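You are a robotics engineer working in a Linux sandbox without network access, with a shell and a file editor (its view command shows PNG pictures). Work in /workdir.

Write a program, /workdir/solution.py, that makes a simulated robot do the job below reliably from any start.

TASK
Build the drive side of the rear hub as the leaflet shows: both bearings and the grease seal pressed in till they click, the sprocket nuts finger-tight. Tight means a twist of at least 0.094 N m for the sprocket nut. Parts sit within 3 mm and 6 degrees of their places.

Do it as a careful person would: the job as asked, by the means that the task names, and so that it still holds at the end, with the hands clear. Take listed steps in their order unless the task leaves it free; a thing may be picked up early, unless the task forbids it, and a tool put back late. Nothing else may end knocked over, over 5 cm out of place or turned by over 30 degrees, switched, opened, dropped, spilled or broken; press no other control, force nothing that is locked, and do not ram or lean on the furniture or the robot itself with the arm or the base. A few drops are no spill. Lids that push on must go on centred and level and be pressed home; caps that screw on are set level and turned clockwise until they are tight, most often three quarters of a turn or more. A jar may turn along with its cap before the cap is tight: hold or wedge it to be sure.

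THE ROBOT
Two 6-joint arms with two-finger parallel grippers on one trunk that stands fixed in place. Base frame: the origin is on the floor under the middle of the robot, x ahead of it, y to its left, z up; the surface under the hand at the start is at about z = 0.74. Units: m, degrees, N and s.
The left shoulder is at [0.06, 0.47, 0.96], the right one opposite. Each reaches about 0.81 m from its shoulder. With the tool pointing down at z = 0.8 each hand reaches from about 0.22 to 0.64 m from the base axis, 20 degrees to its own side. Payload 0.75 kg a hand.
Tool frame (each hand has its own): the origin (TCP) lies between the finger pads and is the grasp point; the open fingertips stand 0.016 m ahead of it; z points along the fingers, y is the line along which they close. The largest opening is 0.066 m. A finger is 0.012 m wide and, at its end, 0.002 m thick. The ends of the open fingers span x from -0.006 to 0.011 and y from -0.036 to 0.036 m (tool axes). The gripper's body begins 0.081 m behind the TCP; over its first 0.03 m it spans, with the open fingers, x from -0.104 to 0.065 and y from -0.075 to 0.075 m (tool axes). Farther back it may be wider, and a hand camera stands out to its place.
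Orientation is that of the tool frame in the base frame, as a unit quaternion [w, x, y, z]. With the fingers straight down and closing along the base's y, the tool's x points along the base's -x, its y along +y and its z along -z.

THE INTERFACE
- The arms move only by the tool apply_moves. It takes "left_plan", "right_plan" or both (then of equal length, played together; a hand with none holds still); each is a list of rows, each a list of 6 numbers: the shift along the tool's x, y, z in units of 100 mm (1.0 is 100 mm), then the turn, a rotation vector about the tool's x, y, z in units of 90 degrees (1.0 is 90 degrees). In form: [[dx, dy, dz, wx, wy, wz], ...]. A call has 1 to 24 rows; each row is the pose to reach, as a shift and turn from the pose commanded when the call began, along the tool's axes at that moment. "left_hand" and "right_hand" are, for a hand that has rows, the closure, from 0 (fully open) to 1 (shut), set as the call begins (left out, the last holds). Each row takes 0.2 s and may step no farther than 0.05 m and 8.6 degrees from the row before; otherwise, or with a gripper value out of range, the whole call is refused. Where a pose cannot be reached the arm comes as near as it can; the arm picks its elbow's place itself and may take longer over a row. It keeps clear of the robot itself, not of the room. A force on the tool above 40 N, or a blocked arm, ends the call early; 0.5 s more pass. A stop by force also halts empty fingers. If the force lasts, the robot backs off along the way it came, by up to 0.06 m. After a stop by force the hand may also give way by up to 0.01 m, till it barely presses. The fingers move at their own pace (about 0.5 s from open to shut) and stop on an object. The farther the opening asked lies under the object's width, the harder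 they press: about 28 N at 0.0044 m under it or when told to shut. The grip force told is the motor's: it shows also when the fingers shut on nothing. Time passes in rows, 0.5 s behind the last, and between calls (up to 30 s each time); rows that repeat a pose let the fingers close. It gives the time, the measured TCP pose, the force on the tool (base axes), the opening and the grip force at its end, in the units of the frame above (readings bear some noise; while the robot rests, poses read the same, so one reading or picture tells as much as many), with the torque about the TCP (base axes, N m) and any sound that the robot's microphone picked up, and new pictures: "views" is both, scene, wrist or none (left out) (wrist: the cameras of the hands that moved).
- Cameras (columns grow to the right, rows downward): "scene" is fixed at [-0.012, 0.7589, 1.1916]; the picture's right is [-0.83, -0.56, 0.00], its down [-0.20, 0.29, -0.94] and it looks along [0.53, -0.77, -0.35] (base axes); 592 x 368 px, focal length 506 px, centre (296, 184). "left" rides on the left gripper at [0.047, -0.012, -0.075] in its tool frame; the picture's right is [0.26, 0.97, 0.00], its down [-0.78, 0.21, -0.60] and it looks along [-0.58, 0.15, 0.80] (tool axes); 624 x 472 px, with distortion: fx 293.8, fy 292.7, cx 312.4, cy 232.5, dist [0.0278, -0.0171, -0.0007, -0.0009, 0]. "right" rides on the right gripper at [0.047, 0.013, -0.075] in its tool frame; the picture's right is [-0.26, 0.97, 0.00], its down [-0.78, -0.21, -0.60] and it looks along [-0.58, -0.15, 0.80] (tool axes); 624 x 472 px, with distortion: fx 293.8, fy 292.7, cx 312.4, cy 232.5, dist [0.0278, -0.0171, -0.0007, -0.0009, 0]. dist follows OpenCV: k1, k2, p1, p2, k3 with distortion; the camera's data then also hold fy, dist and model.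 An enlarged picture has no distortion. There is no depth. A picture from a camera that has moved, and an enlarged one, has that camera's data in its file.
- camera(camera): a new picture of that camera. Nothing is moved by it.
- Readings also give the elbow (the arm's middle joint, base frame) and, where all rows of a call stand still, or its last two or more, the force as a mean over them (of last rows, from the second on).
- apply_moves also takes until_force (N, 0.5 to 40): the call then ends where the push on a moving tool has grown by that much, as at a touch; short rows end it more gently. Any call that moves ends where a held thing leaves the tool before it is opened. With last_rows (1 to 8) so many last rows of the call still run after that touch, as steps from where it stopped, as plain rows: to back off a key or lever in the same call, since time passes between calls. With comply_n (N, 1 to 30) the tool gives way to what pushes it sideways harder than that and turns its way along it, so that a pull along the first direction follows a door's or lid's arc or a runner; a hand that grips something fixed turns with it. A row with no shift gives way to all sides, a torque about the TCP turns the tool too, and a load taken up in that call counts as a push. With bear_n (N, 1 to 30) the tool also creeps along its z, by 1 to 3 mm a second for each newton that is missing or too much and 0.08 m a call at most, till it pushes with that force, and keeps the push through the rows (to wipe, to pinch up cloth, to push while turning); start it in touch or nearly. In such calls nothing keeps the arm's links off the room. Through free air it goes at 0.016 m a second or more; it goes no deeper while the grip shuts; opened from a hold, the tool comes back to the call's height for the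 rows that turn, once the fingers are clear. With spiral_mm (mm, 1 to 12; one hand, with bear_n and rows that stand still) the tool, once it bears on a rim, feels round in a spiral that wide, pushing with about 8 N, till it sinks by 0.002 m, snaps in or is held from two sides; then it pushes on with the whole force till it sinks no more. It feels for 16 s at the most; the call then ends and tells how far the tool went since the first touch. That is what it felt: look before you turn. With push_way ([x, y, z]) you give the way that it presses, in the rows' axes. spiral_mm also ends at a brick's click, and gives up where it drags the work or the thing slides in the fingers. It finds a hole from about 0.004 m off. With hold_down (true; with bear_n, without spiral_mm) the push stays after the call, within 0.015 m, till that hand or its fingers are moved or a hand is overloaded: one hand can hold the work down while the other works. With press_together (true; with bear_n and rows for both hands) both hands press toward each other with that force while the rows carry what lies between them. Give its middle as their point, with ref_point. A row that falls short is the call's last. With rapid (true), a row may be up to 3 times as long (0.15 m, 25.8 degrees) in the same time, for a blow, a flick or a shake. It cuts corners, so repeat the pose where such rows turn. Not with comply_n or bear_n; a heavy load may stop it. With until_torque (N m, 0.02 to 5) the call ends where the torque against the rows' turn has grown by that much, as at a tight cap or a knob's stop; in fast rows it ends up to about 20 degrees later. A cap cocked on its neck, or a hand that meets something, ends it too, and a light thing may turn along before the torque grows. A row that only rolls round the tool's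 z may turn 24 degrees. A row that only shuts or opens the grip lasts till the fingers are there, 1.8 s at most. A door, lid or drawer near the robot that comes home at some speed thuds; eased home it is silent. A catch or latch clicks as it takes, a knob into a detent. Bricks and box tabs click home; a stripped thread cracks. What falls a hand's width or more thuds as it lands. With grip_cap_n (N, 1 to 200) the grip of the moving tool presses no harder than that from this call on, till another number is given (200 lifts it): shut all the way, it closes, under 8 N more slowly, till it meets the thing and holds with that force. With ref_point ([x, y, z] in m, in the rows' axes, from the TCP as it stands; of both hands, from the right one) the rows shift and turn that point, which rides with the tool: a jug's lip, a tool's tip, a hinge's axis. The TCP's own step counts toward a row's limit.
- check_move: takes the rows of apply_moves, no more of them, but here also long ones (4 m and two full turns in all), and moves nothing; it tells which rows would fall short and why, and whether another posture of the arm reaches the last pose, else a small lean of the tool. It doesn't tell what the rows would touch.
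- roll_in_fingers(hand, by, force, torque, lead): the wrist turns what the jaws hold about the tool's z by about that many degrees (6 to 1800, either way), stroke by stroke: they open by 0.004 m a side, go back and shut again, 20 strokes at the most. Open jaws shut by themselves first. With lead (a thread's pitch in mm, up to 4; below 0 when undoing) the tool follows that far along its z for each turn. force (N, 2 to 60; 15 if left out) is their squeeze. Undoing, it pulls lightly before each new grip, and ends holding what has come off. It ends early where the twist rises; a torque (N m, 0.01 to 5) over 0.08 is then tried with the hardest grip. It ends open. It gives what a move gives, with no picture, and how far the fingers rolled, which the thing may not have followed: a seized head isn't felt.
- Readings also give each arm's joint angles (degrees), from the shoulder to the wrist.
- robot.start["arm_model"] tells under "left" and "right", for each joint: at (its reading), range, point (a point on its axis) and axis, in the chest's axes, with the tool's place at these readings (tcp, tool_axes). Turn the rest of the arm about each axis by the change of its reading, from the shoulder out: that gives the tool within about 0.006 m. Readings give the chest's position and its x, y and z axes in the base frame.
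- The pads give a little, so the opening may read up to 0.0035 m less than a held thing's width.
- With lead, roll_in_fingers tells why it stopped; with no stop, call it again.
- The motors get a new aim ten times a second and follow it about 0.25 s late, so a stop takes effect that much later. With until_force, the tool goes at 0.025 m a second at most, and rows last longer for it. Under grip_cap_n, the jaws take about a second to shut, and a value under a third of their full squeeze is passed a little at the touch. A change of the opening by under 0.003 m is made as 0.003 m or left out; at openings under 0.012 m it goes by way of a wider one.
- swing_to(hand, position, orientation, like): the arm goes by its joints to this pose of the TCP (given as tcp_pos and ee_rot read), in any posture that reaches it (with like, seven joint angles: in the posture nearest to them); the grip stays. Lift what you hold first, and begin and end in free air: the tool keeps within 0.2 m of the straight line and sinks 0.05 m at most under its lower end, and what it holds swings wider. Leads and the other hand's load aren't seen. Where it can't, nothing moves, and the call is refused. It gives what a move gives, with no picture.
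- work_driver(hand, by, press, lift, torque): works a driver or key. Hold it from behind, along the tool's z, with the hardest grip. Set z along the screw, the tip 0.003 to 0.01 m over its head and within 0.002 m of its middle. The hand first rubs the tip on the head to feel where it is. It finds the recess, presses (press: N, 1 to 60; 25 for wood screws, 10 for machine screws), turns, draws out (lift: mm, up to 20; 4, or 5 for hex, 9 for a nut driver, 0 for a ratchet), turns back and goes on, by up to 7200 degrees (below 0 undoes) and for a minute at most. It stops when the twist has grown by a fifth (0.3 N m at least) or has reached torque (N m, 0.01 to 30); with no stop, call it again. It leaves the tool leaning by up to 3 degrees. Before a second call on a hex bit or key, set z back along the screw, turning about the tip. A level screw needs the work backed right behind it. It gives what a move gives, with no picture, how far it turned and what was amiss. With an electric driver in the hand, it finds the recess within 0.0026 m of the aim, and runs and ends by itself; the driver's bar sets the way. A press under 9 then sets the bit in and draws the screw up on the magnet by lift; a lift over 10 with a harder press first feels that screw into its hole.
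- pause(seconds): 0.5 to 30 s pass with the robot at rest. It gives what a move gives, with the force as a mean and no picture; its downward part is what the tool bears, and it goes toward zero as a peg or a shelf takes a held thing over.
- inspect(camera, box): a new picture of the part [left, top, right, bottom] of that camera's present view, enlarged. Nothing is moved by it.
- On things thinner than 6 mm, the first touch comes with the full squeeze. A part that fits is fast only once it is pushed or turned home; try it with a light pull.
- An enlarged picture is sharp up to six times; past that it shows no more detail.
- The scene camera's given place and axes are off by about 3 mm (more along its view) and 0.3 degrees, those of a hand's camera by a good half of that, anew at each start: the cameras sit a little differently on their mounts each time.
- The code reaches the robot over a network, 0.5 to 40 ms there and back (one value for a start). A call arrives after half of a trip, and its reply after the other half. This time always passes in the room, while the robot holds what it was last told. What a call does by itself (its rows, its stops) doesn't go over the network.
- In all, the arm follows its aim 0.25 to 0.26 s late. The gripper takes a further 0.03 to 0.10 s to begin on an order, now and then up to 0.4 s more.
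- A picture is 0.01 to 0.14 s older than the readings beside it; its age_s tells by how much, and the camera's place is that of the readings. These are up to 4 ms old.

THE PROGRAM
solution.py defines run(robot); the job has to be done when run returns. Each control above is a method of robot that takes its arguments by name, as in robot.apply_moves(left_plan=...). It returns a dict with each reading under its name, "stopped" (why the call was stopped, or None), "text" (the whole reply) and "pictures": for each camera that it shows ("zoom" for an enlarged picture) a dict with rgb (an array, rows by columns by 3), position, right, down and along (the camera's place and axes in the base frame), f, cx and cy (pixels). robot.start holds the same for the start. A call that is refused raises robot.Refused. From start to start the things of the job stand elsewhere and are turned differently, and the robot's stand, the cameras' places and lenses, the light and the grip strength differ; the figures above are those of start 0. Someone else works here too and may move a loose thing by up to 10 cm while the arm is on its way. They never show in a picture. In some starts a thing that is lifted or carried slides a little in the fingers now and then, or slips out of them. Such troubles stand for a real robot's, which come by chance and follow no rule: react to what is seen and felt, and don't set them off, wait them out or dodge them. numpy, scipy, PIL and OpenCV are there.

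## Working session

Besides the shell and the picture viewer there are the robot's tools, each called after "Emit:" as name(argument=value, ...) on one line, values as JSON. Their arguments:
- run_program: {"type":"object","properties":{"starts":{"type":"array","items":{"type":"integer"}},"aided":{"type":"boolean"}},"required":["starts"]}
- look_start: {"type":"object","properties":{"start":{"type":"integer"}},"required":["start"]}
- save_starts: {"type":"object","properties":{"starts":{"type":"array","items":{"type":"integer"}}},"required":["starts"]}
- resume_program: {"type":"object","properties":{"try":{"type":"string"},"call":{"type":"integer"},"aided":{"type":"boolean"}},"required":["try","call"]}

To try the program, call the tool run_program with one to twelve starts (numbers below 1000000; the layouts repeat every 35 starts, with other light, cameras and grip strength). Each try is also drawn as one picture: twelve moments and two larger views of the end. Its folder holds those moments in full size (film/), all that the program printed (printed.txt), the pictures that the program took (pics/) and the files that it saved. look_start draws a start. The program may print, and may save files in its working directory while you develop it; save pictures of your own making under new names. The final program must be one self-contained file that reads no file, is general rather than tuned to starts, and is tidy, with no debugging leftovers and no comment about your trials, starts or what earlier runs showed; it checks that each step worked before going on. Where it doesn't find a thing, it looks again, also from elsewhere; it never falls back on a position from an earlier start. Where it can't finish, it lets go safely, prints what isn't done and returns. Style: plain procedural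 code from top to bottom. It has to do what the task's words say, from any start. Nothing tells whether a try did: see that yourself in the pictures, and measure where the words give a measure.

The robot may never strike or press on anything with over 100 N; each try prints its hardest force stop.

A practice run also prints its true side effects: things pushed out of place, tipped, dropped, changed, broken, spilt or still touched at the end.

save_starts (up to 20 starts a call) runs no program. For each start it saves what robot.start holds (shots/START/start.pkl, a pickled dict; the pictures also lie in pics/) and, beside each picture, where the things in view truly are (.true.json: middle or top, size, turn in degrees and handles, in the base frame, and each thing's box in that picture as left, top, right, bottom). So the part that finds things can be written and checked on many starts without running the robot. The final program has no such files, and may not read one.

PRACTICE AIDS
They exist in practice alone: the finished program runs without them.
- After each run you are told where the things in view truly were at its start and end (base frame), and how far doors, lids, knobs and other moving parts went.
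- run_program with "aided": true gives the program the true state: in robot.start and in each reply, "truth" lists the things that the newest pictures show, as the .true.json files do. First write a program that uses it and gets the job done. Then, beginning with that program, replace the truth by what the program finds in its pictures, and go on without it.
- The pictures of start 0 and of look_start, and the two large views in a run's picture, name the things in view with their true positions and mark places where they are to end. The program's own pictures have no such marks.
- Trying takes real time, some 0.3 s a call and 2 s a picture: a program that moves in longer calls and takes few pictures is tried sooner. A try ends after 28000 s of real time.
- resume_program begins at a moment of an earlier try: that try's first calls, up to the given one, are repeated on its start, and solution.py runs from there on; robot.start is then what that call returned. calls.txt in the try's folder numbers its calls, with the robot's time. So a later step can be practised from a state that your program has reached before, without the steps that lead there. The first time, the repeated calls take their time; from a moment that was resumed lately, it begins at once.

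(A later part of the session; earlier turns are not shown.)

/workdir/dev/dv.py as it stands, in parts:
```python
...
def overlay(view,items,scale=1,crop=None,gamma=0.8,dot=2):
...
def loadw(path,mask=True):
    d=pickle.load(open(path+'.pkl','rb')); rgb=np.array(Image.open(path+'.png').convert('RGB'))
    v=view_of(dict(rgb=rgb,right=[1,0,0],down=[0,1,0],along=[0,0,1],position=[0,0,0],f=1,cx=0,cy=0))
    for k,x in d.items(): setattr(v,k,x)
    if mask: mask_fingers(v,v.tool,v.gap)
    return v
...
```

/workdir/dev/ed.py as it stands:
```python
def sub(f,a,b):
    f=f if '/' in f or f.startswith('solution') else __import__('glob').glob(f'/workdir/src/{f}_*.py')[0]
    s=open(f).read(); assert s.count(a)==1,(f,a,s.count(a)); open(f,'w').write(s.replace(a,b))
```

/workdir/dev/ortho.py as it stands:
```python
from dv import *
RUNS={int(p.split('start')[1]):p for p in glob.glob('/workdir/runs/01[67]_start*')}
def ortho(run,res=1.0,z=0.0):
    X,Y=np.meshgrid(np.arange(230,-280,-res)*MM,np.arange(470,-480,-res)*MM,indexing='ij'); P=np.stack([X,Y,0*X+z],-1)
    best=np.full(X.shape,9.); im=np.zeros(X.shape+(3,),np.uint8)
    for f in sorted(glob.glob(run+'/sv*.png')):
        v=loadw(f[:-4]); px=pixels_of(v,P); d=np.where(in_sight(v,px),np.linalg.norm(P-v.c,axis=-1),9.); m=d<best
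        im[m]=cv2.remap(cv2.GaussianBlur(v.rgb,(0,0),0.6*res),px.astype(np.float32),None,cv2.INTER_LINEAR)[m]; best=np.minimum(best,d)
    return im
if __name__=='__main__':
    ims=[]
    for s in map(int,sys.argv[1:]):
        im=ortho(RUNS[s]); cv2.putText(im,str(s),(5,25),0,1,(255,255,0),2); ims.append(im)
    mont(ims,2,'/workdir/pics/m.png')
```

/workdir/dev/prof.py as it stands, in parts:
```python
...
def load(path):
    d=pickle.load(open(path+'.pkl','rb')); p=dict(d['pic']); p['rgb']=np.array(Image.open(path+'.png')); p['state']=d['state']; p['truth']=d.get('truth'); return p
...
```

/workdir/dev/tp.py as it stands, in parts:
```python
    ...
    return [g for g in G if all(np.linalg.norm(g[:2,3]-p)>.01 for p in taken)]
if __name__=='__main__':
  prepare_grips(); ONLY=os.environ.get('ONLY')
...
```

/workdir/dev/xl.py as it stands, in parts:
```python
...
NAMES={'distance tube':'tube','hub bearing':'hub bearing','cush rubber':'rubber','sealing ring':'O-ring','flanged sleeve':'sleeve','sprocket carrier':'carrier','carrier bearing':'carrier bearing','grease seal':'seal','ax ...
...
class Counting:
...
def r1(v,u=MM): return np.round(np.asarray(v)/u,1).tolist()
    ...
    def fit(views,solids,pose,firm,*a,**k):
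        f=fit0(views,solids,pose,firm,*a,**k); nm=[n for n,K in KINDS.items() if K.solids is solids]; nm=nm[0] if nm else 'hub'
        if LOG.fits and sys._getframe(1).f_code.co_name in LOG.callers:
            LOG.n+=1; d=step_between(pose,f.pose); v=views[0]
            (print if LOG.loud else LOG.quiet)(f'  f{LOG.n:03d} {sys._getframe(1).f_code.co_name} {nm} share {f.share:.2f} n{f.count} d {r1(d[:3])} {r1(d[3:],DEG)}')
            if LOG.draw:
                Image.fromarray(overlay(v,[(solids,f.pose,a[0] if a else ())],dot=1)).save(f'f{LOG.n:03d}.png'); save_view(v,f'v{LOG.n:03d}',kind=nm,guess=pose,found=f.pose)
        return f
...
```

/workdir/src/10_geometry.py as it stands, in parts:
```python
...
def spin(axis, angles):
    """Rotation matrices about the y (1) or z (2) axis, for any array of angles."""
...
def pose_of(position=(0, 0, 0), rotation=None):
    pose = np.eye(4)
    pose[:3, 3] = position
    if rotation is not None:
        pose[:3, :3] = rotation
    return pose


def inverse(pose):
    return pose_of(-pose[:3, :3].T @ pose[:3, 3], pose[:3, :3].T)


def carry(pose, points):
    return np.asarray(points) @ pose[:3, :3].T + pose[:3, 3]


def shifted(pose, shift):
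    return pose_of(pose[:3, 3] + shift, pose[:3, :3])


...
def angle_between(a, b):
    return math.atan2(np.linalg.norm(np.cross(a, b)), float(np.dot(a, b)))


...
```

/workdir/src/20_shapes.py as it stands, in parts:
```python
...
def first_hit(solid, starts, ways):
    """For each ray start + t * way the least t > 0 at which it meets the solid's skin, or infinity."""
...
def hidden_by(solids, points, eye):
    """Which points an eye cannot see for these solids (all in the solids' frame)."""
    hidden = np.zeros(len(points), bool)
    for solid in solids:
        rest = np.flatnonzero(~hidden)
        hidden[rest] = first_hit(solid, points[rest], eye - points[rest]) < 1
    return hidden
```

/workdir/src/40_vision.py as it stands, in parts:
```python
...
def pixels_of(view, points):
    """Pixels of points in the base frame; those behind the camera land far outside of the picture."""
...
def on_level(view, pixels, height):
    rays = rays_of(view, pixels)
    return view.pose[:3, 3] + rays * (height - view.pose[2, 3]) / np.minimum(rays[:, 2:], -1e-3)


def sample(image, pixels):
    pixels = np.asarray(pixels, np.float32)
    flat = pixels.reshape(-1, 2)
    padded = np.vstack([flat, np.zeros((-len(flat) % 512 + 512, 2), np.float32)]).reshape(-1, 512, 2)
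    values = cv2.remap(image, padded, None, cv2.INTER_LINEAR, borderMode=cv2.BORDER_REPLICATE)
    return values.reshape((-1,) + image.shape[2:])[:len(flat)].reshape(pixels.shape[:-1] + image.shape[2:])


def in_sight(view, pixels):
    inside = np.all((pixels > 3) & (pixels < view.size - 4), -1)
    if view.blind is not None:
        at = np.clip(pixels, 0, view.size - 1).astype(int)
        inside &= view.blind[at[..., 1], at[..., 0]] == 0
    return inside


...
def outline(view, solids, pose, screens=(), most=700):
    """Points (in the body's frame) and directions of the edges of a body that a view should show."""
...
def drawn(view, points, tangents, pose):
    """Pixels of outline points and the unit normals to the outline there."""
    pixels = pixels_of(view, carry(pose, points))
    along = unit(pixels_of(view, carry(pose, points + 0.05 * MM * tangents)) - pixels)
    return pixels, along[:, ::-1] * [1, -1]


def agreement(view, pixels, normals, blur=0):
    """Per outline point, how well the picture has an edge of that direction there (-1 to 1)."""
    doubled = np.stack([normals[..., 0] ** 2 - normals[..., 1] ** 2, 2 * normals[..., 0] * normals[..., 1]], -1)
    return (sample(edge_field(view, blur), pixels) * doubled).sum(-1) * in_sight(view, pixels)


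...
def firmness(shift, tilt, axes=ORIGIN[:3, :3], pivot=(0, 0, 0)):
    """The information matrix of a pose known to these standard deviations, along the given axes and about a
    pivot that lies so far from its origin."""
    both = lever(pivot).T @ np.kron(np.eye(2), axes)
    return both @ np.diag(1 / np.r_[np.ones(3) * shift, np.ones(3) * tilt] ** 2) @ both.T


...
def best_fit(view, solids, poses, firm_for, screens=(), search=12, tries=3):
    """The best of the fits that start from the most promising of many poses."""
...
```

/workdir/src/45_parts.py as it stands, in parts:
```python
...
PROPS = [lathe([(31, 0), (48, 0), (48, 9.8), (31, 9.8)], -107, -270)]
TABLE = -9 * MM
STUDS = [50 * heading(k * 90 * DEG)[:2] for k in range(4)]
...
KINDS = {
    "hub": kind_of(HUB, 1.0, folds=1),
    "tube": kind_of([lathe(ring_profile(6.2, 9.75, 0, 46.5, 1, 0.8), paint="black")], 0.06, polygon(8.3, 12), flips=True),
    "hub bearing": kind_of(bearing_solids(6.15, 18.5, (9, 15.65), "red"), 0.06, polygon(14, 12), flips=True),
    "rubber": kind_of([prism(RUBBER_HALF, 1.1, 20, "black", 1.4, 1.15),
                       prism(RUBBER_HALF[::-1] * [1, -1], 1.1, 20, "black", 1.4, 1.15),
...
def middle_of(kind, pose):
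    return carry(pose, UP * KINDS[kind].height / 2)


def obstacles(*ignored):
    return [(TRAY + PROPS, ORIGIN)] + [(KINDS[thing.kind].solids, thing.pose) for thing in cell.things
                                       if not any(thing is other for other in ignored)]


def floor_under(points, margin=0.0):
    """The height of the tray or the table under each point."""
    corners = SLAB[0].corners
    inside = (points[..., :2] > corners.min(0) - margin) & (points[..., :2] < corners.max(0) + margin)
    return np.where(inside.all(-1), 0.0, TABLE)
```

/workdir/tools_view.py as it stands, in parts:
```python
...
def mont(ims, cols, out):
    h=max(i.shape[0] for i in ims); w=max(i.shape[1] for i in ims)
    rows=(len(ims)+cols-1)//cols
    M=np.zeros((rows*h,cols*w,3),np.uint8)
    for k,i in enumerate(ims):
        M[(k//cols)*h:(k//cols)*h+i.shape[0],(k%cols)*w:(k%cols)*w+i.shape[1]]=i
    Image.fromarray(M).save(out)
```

View /workdir/pics/m.png

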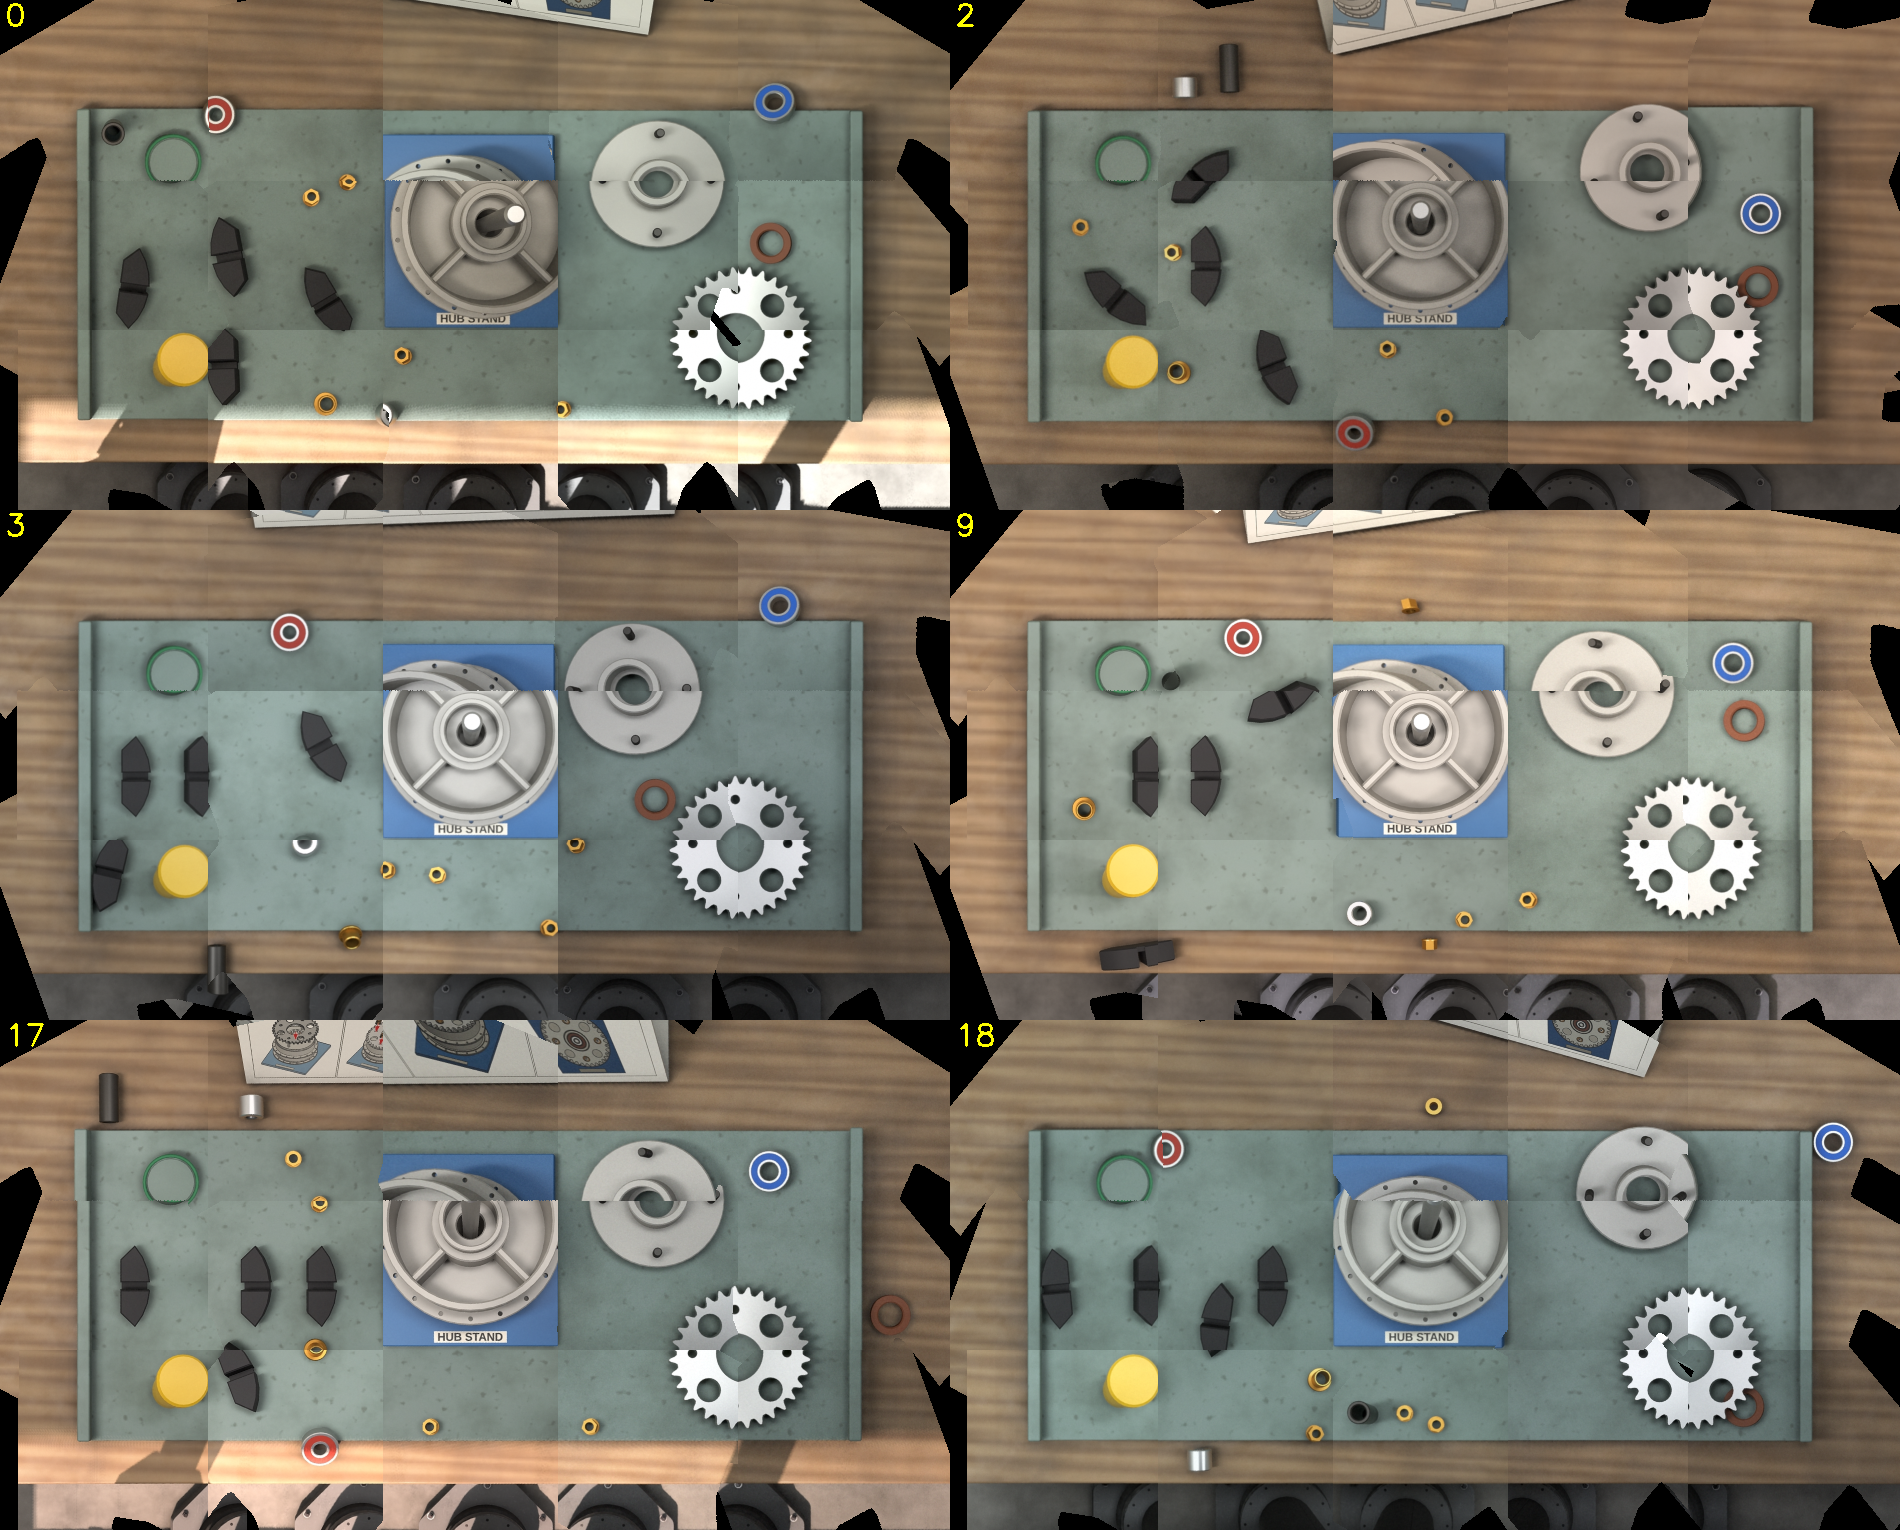

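```bash
cd /workdir; cat > src/72_finding.py <<'E'


# ---------------------------------------------------------------- finding the loose parts

# Weights on the logarithms of red, green and blue that make each paint stand out, and by how much it has to.
PAINTS = {"red": ((1, -1, 0), 0.13), "yellow": ((0.5, 0.5, -1), 0.25), "blue": ((-1, 0, 1), 0.25),
          "green": ((-1, 1, 0), 0.15), "dark": ((-1 / 3,) * 3, 0.35), "bright": ((1 / 3,) * 3, 0.25)}


def blobs_in(view, centre, reach):
    """Small patches of colour within reach of a point on the tray, as (strength, paint, place), strongest first."""
    steps = np.arange(-reach - 50 * MM, reach + 50 * MM, MM)
    ground = centre + np.stack(np.meshgrid(steps, steps, [0], indexing="ij"), -1)[:, :, 0]
    pixels = pixels_of(view, ground)
    logs = cv2.GaussianBlur(np.log(sample(view.rgb, pixels).astype(np.float32) + 8), (0, 0), 0.8)
    seen = in_sight(view, pixels)
    wanted = seen & (np.abs(ground - centre).max(-1) < reach) & (ground[..., 0] > TABLE_EDGE - 15 * MM)
    blobs = []
    for paint, (weights, least) in PAINTS.items():
        tint = logs @ np.float32(weights)
        plain = np.max([cv2.morphologyEx(tint, cv2.MORPH_OPEN, np.ones(size)) for size in ((47, 47), (1, 95), (95, 1))], 0)
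        strength = cv2.GaussianBlur((tint - plain) * seen, (0, 0), 3.5)
        peaks = wanted & (strength > least) & (strength == cv2.dilate(strength, np.ones((15, 15))))
        blobs += [(value / least, paint, place) for value, place in zip(strength[peaks], ground[peaks])]
    return sorted(blobs, key=lambda blob: -blob[0])
E
sed -i 's/^TABLE = -9 \* MM/TABLE = -9 * MM\nTABLE_EDGE = -232 * MM/' src/45_parts.py
cat > dev/det0.py <<'E'
from tp import *
import collections
S=collections.defaultdict(list); F=collections.defaultdict(list)
for p in PAINTS: PAINTS[p]=(PAINTS[p][0],.05)
for s,run in sorted(RUNS.items()):
    T,H=pickle.load(open(run+'/truth.pkl','rb'))
    for f in sorted(glob.glob(run+'/sv*.png')):
        v=loadw(f[:-4]); B=blobs_in(v,v.c,.1); used=set()
        for t in T:
            k=NAMES[t['name']]; c=np.array(t['centre'])-H; g=on_level(v,pixels_of(v,c[None]),0)[0]
            near=[i for i,b in enumerate(B) if np.linalg.norm(b[2]-g)<KINDS[k].reach+.006]; used|=set(near)
            if np.abs(g-v.c).max()<.088 and k not in('carrier','sprocket'):
                S[k,'table' if floor_under(c)<0 else 'tray'].append([max([B[i][0]*.05 for i in near if B[i][1]==p]+[0]) for p in PAINTS])
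        for i,b in enumerate(B):
            x,y=b[2][:2]
            if i not in used and not(abs(x)<.13 and abs(y)<.12) and x<.165 and x>-.228 and np.hypot(x+.14,y-.3)>.045: F[b[1]].append(b[0]*.05)
print(list(PAINTS))
for k,v in sorted(S.items()): print(k,len(v),np.round(np.min(v,0),2),np.round(np.median(v,0),2))
for p,v in F.items(): v=np.array(v); print(p,{t:round((v>t).sum()/len(RUNS),1) for t in (.1,.15,.2,.25,.3,.4,.5,.6)})
E
cd dev; python3 det0.py
```

```text
['red', 'yellow', 'blue', 'green', 'dark', 'bright']
('O-ring', 'tray') 13 [0.4  0.   0.08 0.18 0.34 0.45] [0.42 0.   0.08 0.19 0.39 0.5 ]
('carrier bearing', 'table') 5 [0.54 0.94 0.82 0.4  0.57 0.15] [0.65 1.03 0.89 0.42 0.85 0.25]
('carrier bearing', 'tray') 9 [0.35 0.75 0.57 0.23 0.75 0.29] [0.39 0.79 0.62 0.27 0.8  0.35]
('collar', 'table') 5 [0.   0.   0.18 0.06 0.36 0.23] [0.   0.   0.32 0.14 0.41 0.71]
('collar', 'tray') 10 [0.   0.   0.   0.   0.05 0.  ] [0.08 0.   0.03 0.07 1.04 0.38]
('hub bearing', 'table') 5 [0.51 0.33 0.53 0.45 0.64 0.16] [0.57 0.36 0.9  0.82 0.73 0.2 ]
('hub bearing', 'tray') 8 [0.55 0.3  0.17 0.14 0.47 0.25] [0.58 0.32 0.9  0.84 0.82 0.3 ]
('nut', 'table') 4 [0.11 0.49 0.   0.   0.32 0.08] [0.12 0.52 0.   0.   0.38 0.45]
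('nut', 'tray') 42 [0.17 0.41 0.06 0.   0.35 0.  ] [0.24 0.54 0.27 0.09 0.51 0.15]
('rubber', 'table') 4 [0.   0.   0.15 0.06 1.13 0.05] [0.07 0.1  0.28 0.12 1.24 0.23]
('rubber', 'tray') 50 [0.09 0.   0.   0.   0.72 0.07] [0.12 0.   0.   0.   1.09 0.29]
('seal', 'table') 3 [0.22 0.16 0.28 0.24 0.38 0.27] [0.23 0.16 0.28 0.25 0.45 0.28]
('seal', 'tray') 11 [0.4  0.33 0.42 0.32 0.4  0.41] [0.41 0.35 0.69 0.51 0.49 0.52]
('sleeve', 'table') 5 [0.16 0.66 0.   0.   0.61 0.08] [0.27 0.88 0.   0.   0.81 0.13]
('sleeve', 'tray') 9 [0.26 0.61 0.34 0.09 0.56 0.1 ] [0.32 0.7  0.67 0.19 0.71 0.19]
('tube', 'table') 4 [0.   0.   0.05 0.   0.27 0.15] [0.   0.   0.15 0.06 0.46 0.28]
('tube', 'tray') 9 [0.   0.   0.   0.   0.42 0.05] [0.09 0.07 0.07 0.11 1.66 0.11]
bright {0.1: 57.2, 0.15: 20.2, 0.2: 10.8, 0.25: 7.2, 0.3: 5.1, 0.4: 1.8, 0.5: 0.3, 0.6: 0.2}
dark {0.1: 36.8, 0.15: 8.1, 0.2: 2.8, 0.25: 2.2, 0.3: 1.9, 0.4: 1.3, 0.5: 0.6, 0.6: 0.2}
blue {0.1: 2.5, 0.15: 1.3, 0.2: 1.0, 0.25: 0.7, 0.3: 0.2, 0.4: 0.0, 0.5: 0.0, 0.6: 0.0}
green {0.1: 2.5, 0.15: 0.1, 0.2: 0.0, 0.25: 0.0, 0.3: 0.0, 0.4: 0.0, 0.5: 0.0, 0.6: 0.0}
yellow {0.1: 1.8, 0.15: 1.7, 0.2: 1.7, 0.25: 1.5, 0.3: 1.0, 0.4: 0.9, 0.5: 0.7, 0.6: 0.3}
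red {0.1: 1.5, 0.15: 1.2, 0.2: 0.7, 0.25: 0.5, 0.3: 0.2, 0.4: 0.0, 0.5: 0.0, 0.6: 0.0}
```

```bash
cd /workdir; cat > src/72_finding.py <<'E'


# ---------------------------------------------------------------- finding the loose parts

# Per paint: weights on the logarithms of red, green and blue that make it stand out, by how much it has to, and
# the parts that it may belong to.
PAINTS = {"red": ((1, -1, 0), 0.17, ("hub bearing", "seal")),
          "yellow": ((0.5, 0.5, -1), 0.3, ("nut", "sleeve", "driver")),
          "blue": ((-1, 0, 1), 0.16, ("carrier bearing", "collar")),
          "green": ((-1, 1, 0), 0.12, ("O-ring",)),
          "dark": ((-1 / 3,) * 3, 0.22, ("rubber", "tube", "collar")),
          "bright": ((1 / 3,) * 3, 0.2, ("collar",))}
# The angles about their y axis by which parts may have fallen over.
FALLS = {"tube": (90,), "collar": (90,), "sleeve": (106, 180), "nut": (100.6, 180), "rubber": (-90, 180),
         "hub bearing": (90,), "carrier bearing": (90,), "seal": (90,)}
PATCHES = [np.array([x, y, 0]) for k, y in enumerate((0.35, 0.175, 0, -0.175, -0.36))
           for x in (-0.175, -0.025, 0.125)[::1 - 2 * (k % 2)]]


def tints_of(view, pixels):
    return np.log(sample(view.rgb, pixels).astype(np.float32) + 8)


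def blobs_in(view, centre, reach, keenness):
    """Small patches of colour within reach of a point on the tray, as (paint, place), strongest first."""
    steps = np.arange(-reach - 50 * MM, reach + 50 * MM, MM)
    ground = centre + np.stack(np.meshgrid(steps, steps, [0], indexing="ij"), -1)[:, :, 0]
    pixels = pixels_of(view, ground)
    tints, seen = cv2.GaussianBlur(tints_of(view, pixels), (0, 0), 0.8), in_sight(view, pixels)
    wanted = seen & (np.abs(ground - centre).max(-1) < reach) & (ground[..., 0] > TABLE_EDGE - 10 * MM)
    blobs = []
    for paint, (weights, least, _) in PAINTS.items():
        tint = tints @ np.float32(weights)
        plain = np.max([cv2.morphologyEx(tint, cv2.MORPH_OPEN, np.ones(size)) for size in ((47, 47), (1, 95), (95, 1))], 0)
        strength = cv2.GaussianBlur((tint - plain) * seen, (0, 0), 3.5) * keenness / least
        peaks = wanted & (strength > 1) & (strength == cv2.dilate(strength, np.ones((21, 21))))
        blobs += [(value, paint, place) for value, place in zip(strength[peaks], ground[peaks])]
    return [blob[1:] for blob in sorted(blobs, key=lambda blob: -blob[0])]


def covered(bodies, points, eye):
    """Which points an eye cannot see for these bodies."""
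    return np.any([hidden_by(solids, carry(inverse(pose), points), carry(inverse(pose), eye))
                   for solids, pose in bodies], 0)


def has_its_paint(view, name, pose):
    """Whether a part that lay so would stand out from its surroundings in its own colour."""
    kind, middle, eye = KINDS[name], middle_of(name, pose), view.pose[:3, 3]
    paints = [paint for paint, (_, _, names) in PAINTS.items() if name in names]
    if len(paints) != 1:
        return True
    steps = np.linspace(-1, 1, 40) * (kind.reach + 4 * MM)
    points = middle + np.stack(np.meshgrid(steps, steps, [0.0]), -1).reshape(-1, 3) @ view.pose[:3, :3].T
    points = points[in_sight(view, pixels_of(view, points)) & ~covered(obstacles()[1:], points, eye)]
    own = covered([(kind.solids, pose)], 2 * points - eye, eye)
    weights, least, _ = PAINTS[paints[0]]
    tint = tints_of(view, pixels_of(view, points)) @ weights
    return own.sum() > 20 and not own.all() and tint[own].mean() - np.median(tint[~own]) > least


def ground_under(points):
    """The height of the table, the tray or the work under each point; their very edges don't count."""
    ground = floor_under(points, -1.5 * MM)
    for solids, pose in [(TRAY + PROPS, ORIGIN)] + [(KINDS[thing.kind].solids, thing.pose) for thing in cell.things
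                                                    if thing.placed]:
        for solid in solids:
            hull = carry(pose, solid.points)[:, :2]
            near = np.flatnonzero(np.all((points[:, :2] > hull.min(0)) & (points[:, :2] < hull.max(0)), 1))
            if len(near):
                above = carry(inverse(pose), points[near] * [1, 1, 0] + UP)
                ground[near] = np.maximum(ground[near], 1 - first_hit(solid, above, np.tile(-pose[2, :3], (len(near), 1))))
    return ground


def grounded(view, name, pose):
    """Slide a part along the line of sight to where it rests on what is under it."""
    ray = middle_of(name, pose) - view.pose[:3, 3]
    points = carry(pose, KINDS[name].skin)
    points = points[:, None] + np.array([[1, 1, 0], [-1, -1, 0], [1, -1, 0], [-1, 1, 0]]) * MM
    gaps = points[:, 0, 2] - ground_under(points.reshape(-1, 3)).reshape(-1, 4).min(1)
    return shifted(pose, -ray / ray[2] * gaps.min())


def lies_of(name, fine):
    """The rotations in which a part can lie on a flat top."""
    kind = KINDS[name]
    upright = spin(2, np.arange(0, 360 / (kind.folds or 360), fine) * DEG)
    lies = list(upright)
    for fall in FALLS.get(name, ()):
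        yaws = upright if fall == 180 else spin(2, np.arange(0, 180 if kind.flips else 360, fine) * DEG)
        lies += list(yaws @ spin(1, fall * DEG) @ spin(2, 30 * DEG * (name == "nut")))
    return lies


def recognise(view, name, place, doubt):
    """The best fit of a part whose middle lies within `doubt` of the line of sight to a place."""
    kind, screens = KINDS[name], obstacles()
    search = doubt * view.focal[0] / np.linalg.norm(place - view.pose[:3, 3])
    middle = on_level(view, pixels_of(view, place), ground_under(place[None])[0] + kind.height / 2)[0]

    def best_of(rotations, tilt):
        poses = [pose_of(middle, rotation) @ pose_of(-UP * kind.height / 2) for rotation in rotations]
        poses = [shifted(pose, -(middle - view.pose[:3, 3]) / (middle - view.pose[:3, 3])[2]
                         * (carry(pose, kind.skin)[:, 2].min() - middle[2] + kind.height / 2)) for pose in poses]

        def firm_for(pose):
            return firmness(np.array([doubt, doubt, 4 * MM]), np.array([tilt, tilt, 12]) * DEG,
                            pivot=middle_of(name, pose) - pose[:3, 3])
        return best_fit(view, kind.solids, poses, firm_for, screens, search)

    found = best_of(lies_of(name, 15), 1)
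    if 0.4 < found.share < 0.92 and name in FALLS:
        middle, doubt = middle_of(name, found.pose), 5 * MM
        search = doubt * view.focal[0] / np.linalg.norm(middle - view.pose[:3, 3])
        upright = spin(2, np.arange(0, 360 / (kind.folds or 360), 20) * DEG)
        leaning = best_of([spin(1, lean * DEG) @ each for each in upright for lean in (-40, -20, 0, 20, 40)], 12)
        found = leaning if leaning.share > found.share + 0.05 else found
    found.pose = grounded(view, name, found.pose)
    found.share *= has_its_paint(view, name, found.pose) * min(1, found.count / 50)
    return found


def overlaps(name, pose, things):
    middle = middle_of(name, pose)
    return any(np.linalg.norm(middle - middle_of(thing.kind, thing.pose))
               < 0.55 * (KINDS[name].radius + KINDS[thing.kind].radius) * (0.5 if name == thing.kind == "rubber" else 1)
               for thing in things)


def wanted(name):
    return {"rubber": 4, "nut": 4}.get(name, 1) - sum(thing.kind == name for thing in cell.things)


def search_patch(arm, centre, keenness):
    """Add the parts that the camera shows round a point, and that aren't known yet, to the things."""
    view = look(arm, centre, 0.125)
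    eye, spread = view.pose[:3, 3], np.array([[0, 0, 0], [3, 0, 0], [-3, 0, 0], [0, 3, 0], [0, -3, 0]]) * MM
    hunches = [(("sprocket", "carrier"), centre, 90 * MM)]
    hunches += [(PAINTS[paint][2], place, None) for paint, place in blobs_in(view, centre, 0.1, keenness)]
    for names, place, doubt in hunches:
        if doubt is None and covered(obstacles()[1:], place + spread, eye).any():
            continue
        for name in filter(wanted, names):
            found = recognise(view, name, place, doubt or KINDS[name].reach * 0.9)
            if found.share > 0.5 and not overlaps(name, found.pose, cell.things):
                middle = middle_of(name, found.pose)
                close = look(arm, middle, KINDS[name].reach + 12 * MM)
                rivals = [other for other in KINDS if other != "hub" and 0.6 < KINDS[other].reach / KINDS[name].reach < 1.67]
                name, found = max(((other, recognise(close, other, middle, 4 * MM)) for other in rivals),
                                  key=lambda each: each[1].share)
                LOGD(name, found, close)
                if found.share > 0.7 and wanted(name) and not overlaps(name, found.pose, cell.things):
                    cell.things.append(SimpleNamespace(kind=name, pose=found.pose, placed=False))
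                    break
E
python3 - <<'E'
import sys; sys.path.insert(0,'dev')
from ed import sub
sub('40','''    scores, steps = [], np.linspace(-search, search, 2 * min(6, math.ceil(search / 3)) + 1)
    shifts = np.stack(np.meshgrid(steps, steps), -1).reshape(-1, 1, 2)
    for pose in poses:
        points, tangents = outline(view, solids, pose, most=70)
        if len(points) < 12:
            scores.append(-1.0)
        else:
            pixels, normals = drawn(view, points, tangents, pose)
            scores.append(agreement(view, pixels + shifts, normals, 2 if search < 25 else 3).mean(1).max())
    fits = [fit([view], solids, poses[k], firm_for(poses[k]), screens, search, (9, 6, 4, 3))
            for k in np.argsort(scores)[:-tries - 1:-1]]
''','''    starts, steps = [], np.linspace(-search, search, 2 * math.ceil(search / 4) + 1)
    shifts = np.stack(np.meshgrid(steps, steps), -1).reshape(-1, 1, 2)
    for pose in poses:
        points, tangents = outline(view, solids, pose, most=50)
        score, shift = -1.0, np.zeros(3)
        if len(points) >= 12:
            pixels, normals = drawn(view, points, tangents, pose)
            scores = agreement(view, pixels + shifts, normals, 2).mean(1)
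            middle = carry(pose, points).mean(0)
            moved = on_level(view, pixels_of(view, middle) + shifts[scores.argmax()], middle[2])[0]
            score, shift = scores.max(), moved - middle
        starts.append((score, shifted(pose, shift)))
    fits = [fit([view], solids, pose, firm_for(pose), screens, 0, (9, 6, 4, 3))
            for _, pose in sorted(starts, key=lambda start: -start[0])[:tries]]
''')
E
cat > dev/det1.py <<'E'
from tp import *
def run_layout(s):
    run=RUNS[s]; T,H=pickle.load(open(run+'/truth.pkl','rb')); cell.hub=SimpleNamespace(kind='hub',pose=ORIGIN,placed=True); cell.things=[cell.hub]
    Z=[loadw(f[:-4]) for f in sorted(glob.glob(run+'/z*.png'))]; log=[]; t0=time.process_time()
    for f in sorted(glob.glob(run+'/sv*.png')):
        v=loadw(f[:-4]); k=int(f[-6:-4])
        def look(arm,c,r):
            if r==.125: return v
            for z in Z:
                if np.linalg.norm(z.c-c)<.012 and r<.06: return z
            u=pixels_of(v,c); sc=min(6,236/(r*v.focal[0]/np.linalg.norm(c-v.pose[:3,3]))); sc=min(sc,2)
            if sc<1: return v
            w=SimpleNamespace(**vars(v)); M=np.array([[sc,0,312-sc*u[0]],[0,sc,236-sc*u[1]]]); w.rgb=cv2.warpAffine(v.rgb,M,(624,472),flags=cv2.INTER_CUBIC,borderMode=cv2.BORDER_REPLICATE)
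            w.tone=np.sqrt(w.rgb.astype(np.float32)/255+.01); w.fields={}; w.focal=v.focal*sc; w.centre=v.centre*sc+M[:,2]; w.blind=1-cv2.warpAffine(1-v.blind,M,(624,472)); return w
        dv.look=look; dv.LOGD=lambda n,fo,cl: log.append((n,fo,cl))
        search_patch(None,v.c,1)
    out=[]; left=list(T); ims=[]
    for th in cell.things[1:]:
        m=middle_of(th.kind,th.pose); c=[t for t in left if NAMES[t['name']]==th.kind]; d=[np.linalg.norm(np.array(t['centre'])-H-m) for t in c]
        n,fo,cl=[l for l in log if l[1].pose is th.pose][0]; tl=angle_between(th.pose[:3,2],UP)/DEG; bad=fo.share<.8
        if d and min(d)<.015:
            t=c[int(np.argmin(d))]; left.remove(t); e=abs(tl-t['tilt']) if not KINDS[th.kind].flips else min(abs(tl-t['tilt']),abs(180-tl-t['tilt']))
            if min(d)>.004 or e>4 or bad: out.append(f"{th.kind} sh{fo.share:.2f} d{r1(m-np.array(t['centre'])+H)} tilt {tl:.0f}/{t['tilt']}"); bad=True
        elif th.kind!='driver' and (th.kind!='nut' or bad): out.append(f'EXTRA {th.kind} sh{fo.share:.2f} {r1(m)} t{tl:.0f}'); bad=True
        if bad: ims.append((f'{s} {th.kind}',overlay(cl,[(KINDS[th.kind].solids,fo.pose)])))
    for t in left:
        c=np.array(t['centre'])-H; out.append(f"MISSED {NAMES[t['name']]} {r1(c)} t{t['tilt']} "+str([(n,round(fo.share,2)) for n,fo,cl in log if np.linalg.norm(middle_of(n,fo.pose)-c)<.02]))
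    out+=[f'WANT {k}' for k in KINDS if wanted(k)]
    print(s,f'{time.process_time()-t0:.0f}s',len(log),'zooms |',' | '.join(out),flush=True); return ims
if __name__=='__main__':
    import multiprocessing as mp
    cv2.setNumThreads(1)
    R=mp.Pool(2).map(run_layout,[int(a) for a in sys.argv[1:]] or sorted(RUNS),1); ims=[]
    for n,i in sum(R,[])[:20]: i=cv2.resize(i,(390,295),interpolation=cv2.INTER_AREA); cv2.putText(i,n,(3,12),0,0.45,(255,255,0),1); ims.append(i)
    if ims: mont(ims,4,'/workdir/pics/m.png')
E
cd dev; export OMP_NUM_THREADS=1 OPENBLAS_NUM_THREADS=1; time python3 det1.py 0 2 9 18
```

```text
2 49s 21 zooms | collar sh0.77 d[0.8, 0.2, 0.2] tilt 89/90 | EXTRA nut sh0.71 [-186.6, -23.1, 5.0] t180 | carrier sh0.72 d[0.1, -0.8, 0.2] tilt 0/0 | MISSED sprocket [-107.0, -270.0, 13.0] t0 [] | MISSED hub bearing [-201.0, 64.0, 2.0] t19 [('hub bearing', 0.36), ('hub bearing', 0.36)] | WANT hub bearing | WANT sprocket
0 52s 27 zooms | rubber sh0.91 d[1.1, 0.3, 0.3] tilt 179/0 | EXTRA collar sh0.81 [98.5, 357.1, 10.4] t2 | EXTRA carrier bearing sh0.72 [228.9, -134.9, 10.9] t86 | MISSED collar [-184.0, 85.0, 10.0] t0 [] | MISSED sprocket [-107.0, -270.0, 13.0] t0 [] | MISSED carrier bearing [127.0, -305.0, 4.0] t22 [] | WANT sprocket
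18 40s 21 zooms | collar sh0.78 d[-0.5, 0.2, 0.0] tilt 90/90 | nut sh0.79 d[-0.2, -0.4, 0.2] tilt 178/0 | EXTRA carrier bearing sh0.72 [209.5, -187.1, 10.9] t89 | seal sh0.74 d[-0.3, 0.3, 0.0] tilt 0/0 | MISSED sprocket [-107.0, -270.0, 13.0] t0 [] | MISSED carrier bearing [109.0, -412.0, -3.0] t0 [] | WANT sprocket
9 100s 37 zooms | EXTRA tube sh0.73 [-218.6, 298.0, 2.3] t94 | EXTRA collar sh0.71 [-210.3, 258.1, 3.4] t92 | MISSED tube [59.0, 249.0, 23.0] t0 [('collar', 0.28), ('collar', 0.28), ('collar', 0.3), ('collar', 0.28)] | MISSED rubber [-214.0, 283.0, 5.0] t90 [('tube', 0.73)] | MISSED collar [-173.0, 57.0, 10.0] t0 [] | MISSED sprocket [-107.0, -270.0, 13.0] t0 [] | MISSED nut [135.0, 12.0, -3.0] t90 [('nut', 0.54)] | MISSED nut [-203.0, -9.0, -3.0] t90 [('collar', 0.56)] | WANT rubber | WANT sprocket | WANT nut
real	2m30.295s
user	3m59.696s
sys	0m2.770s
```

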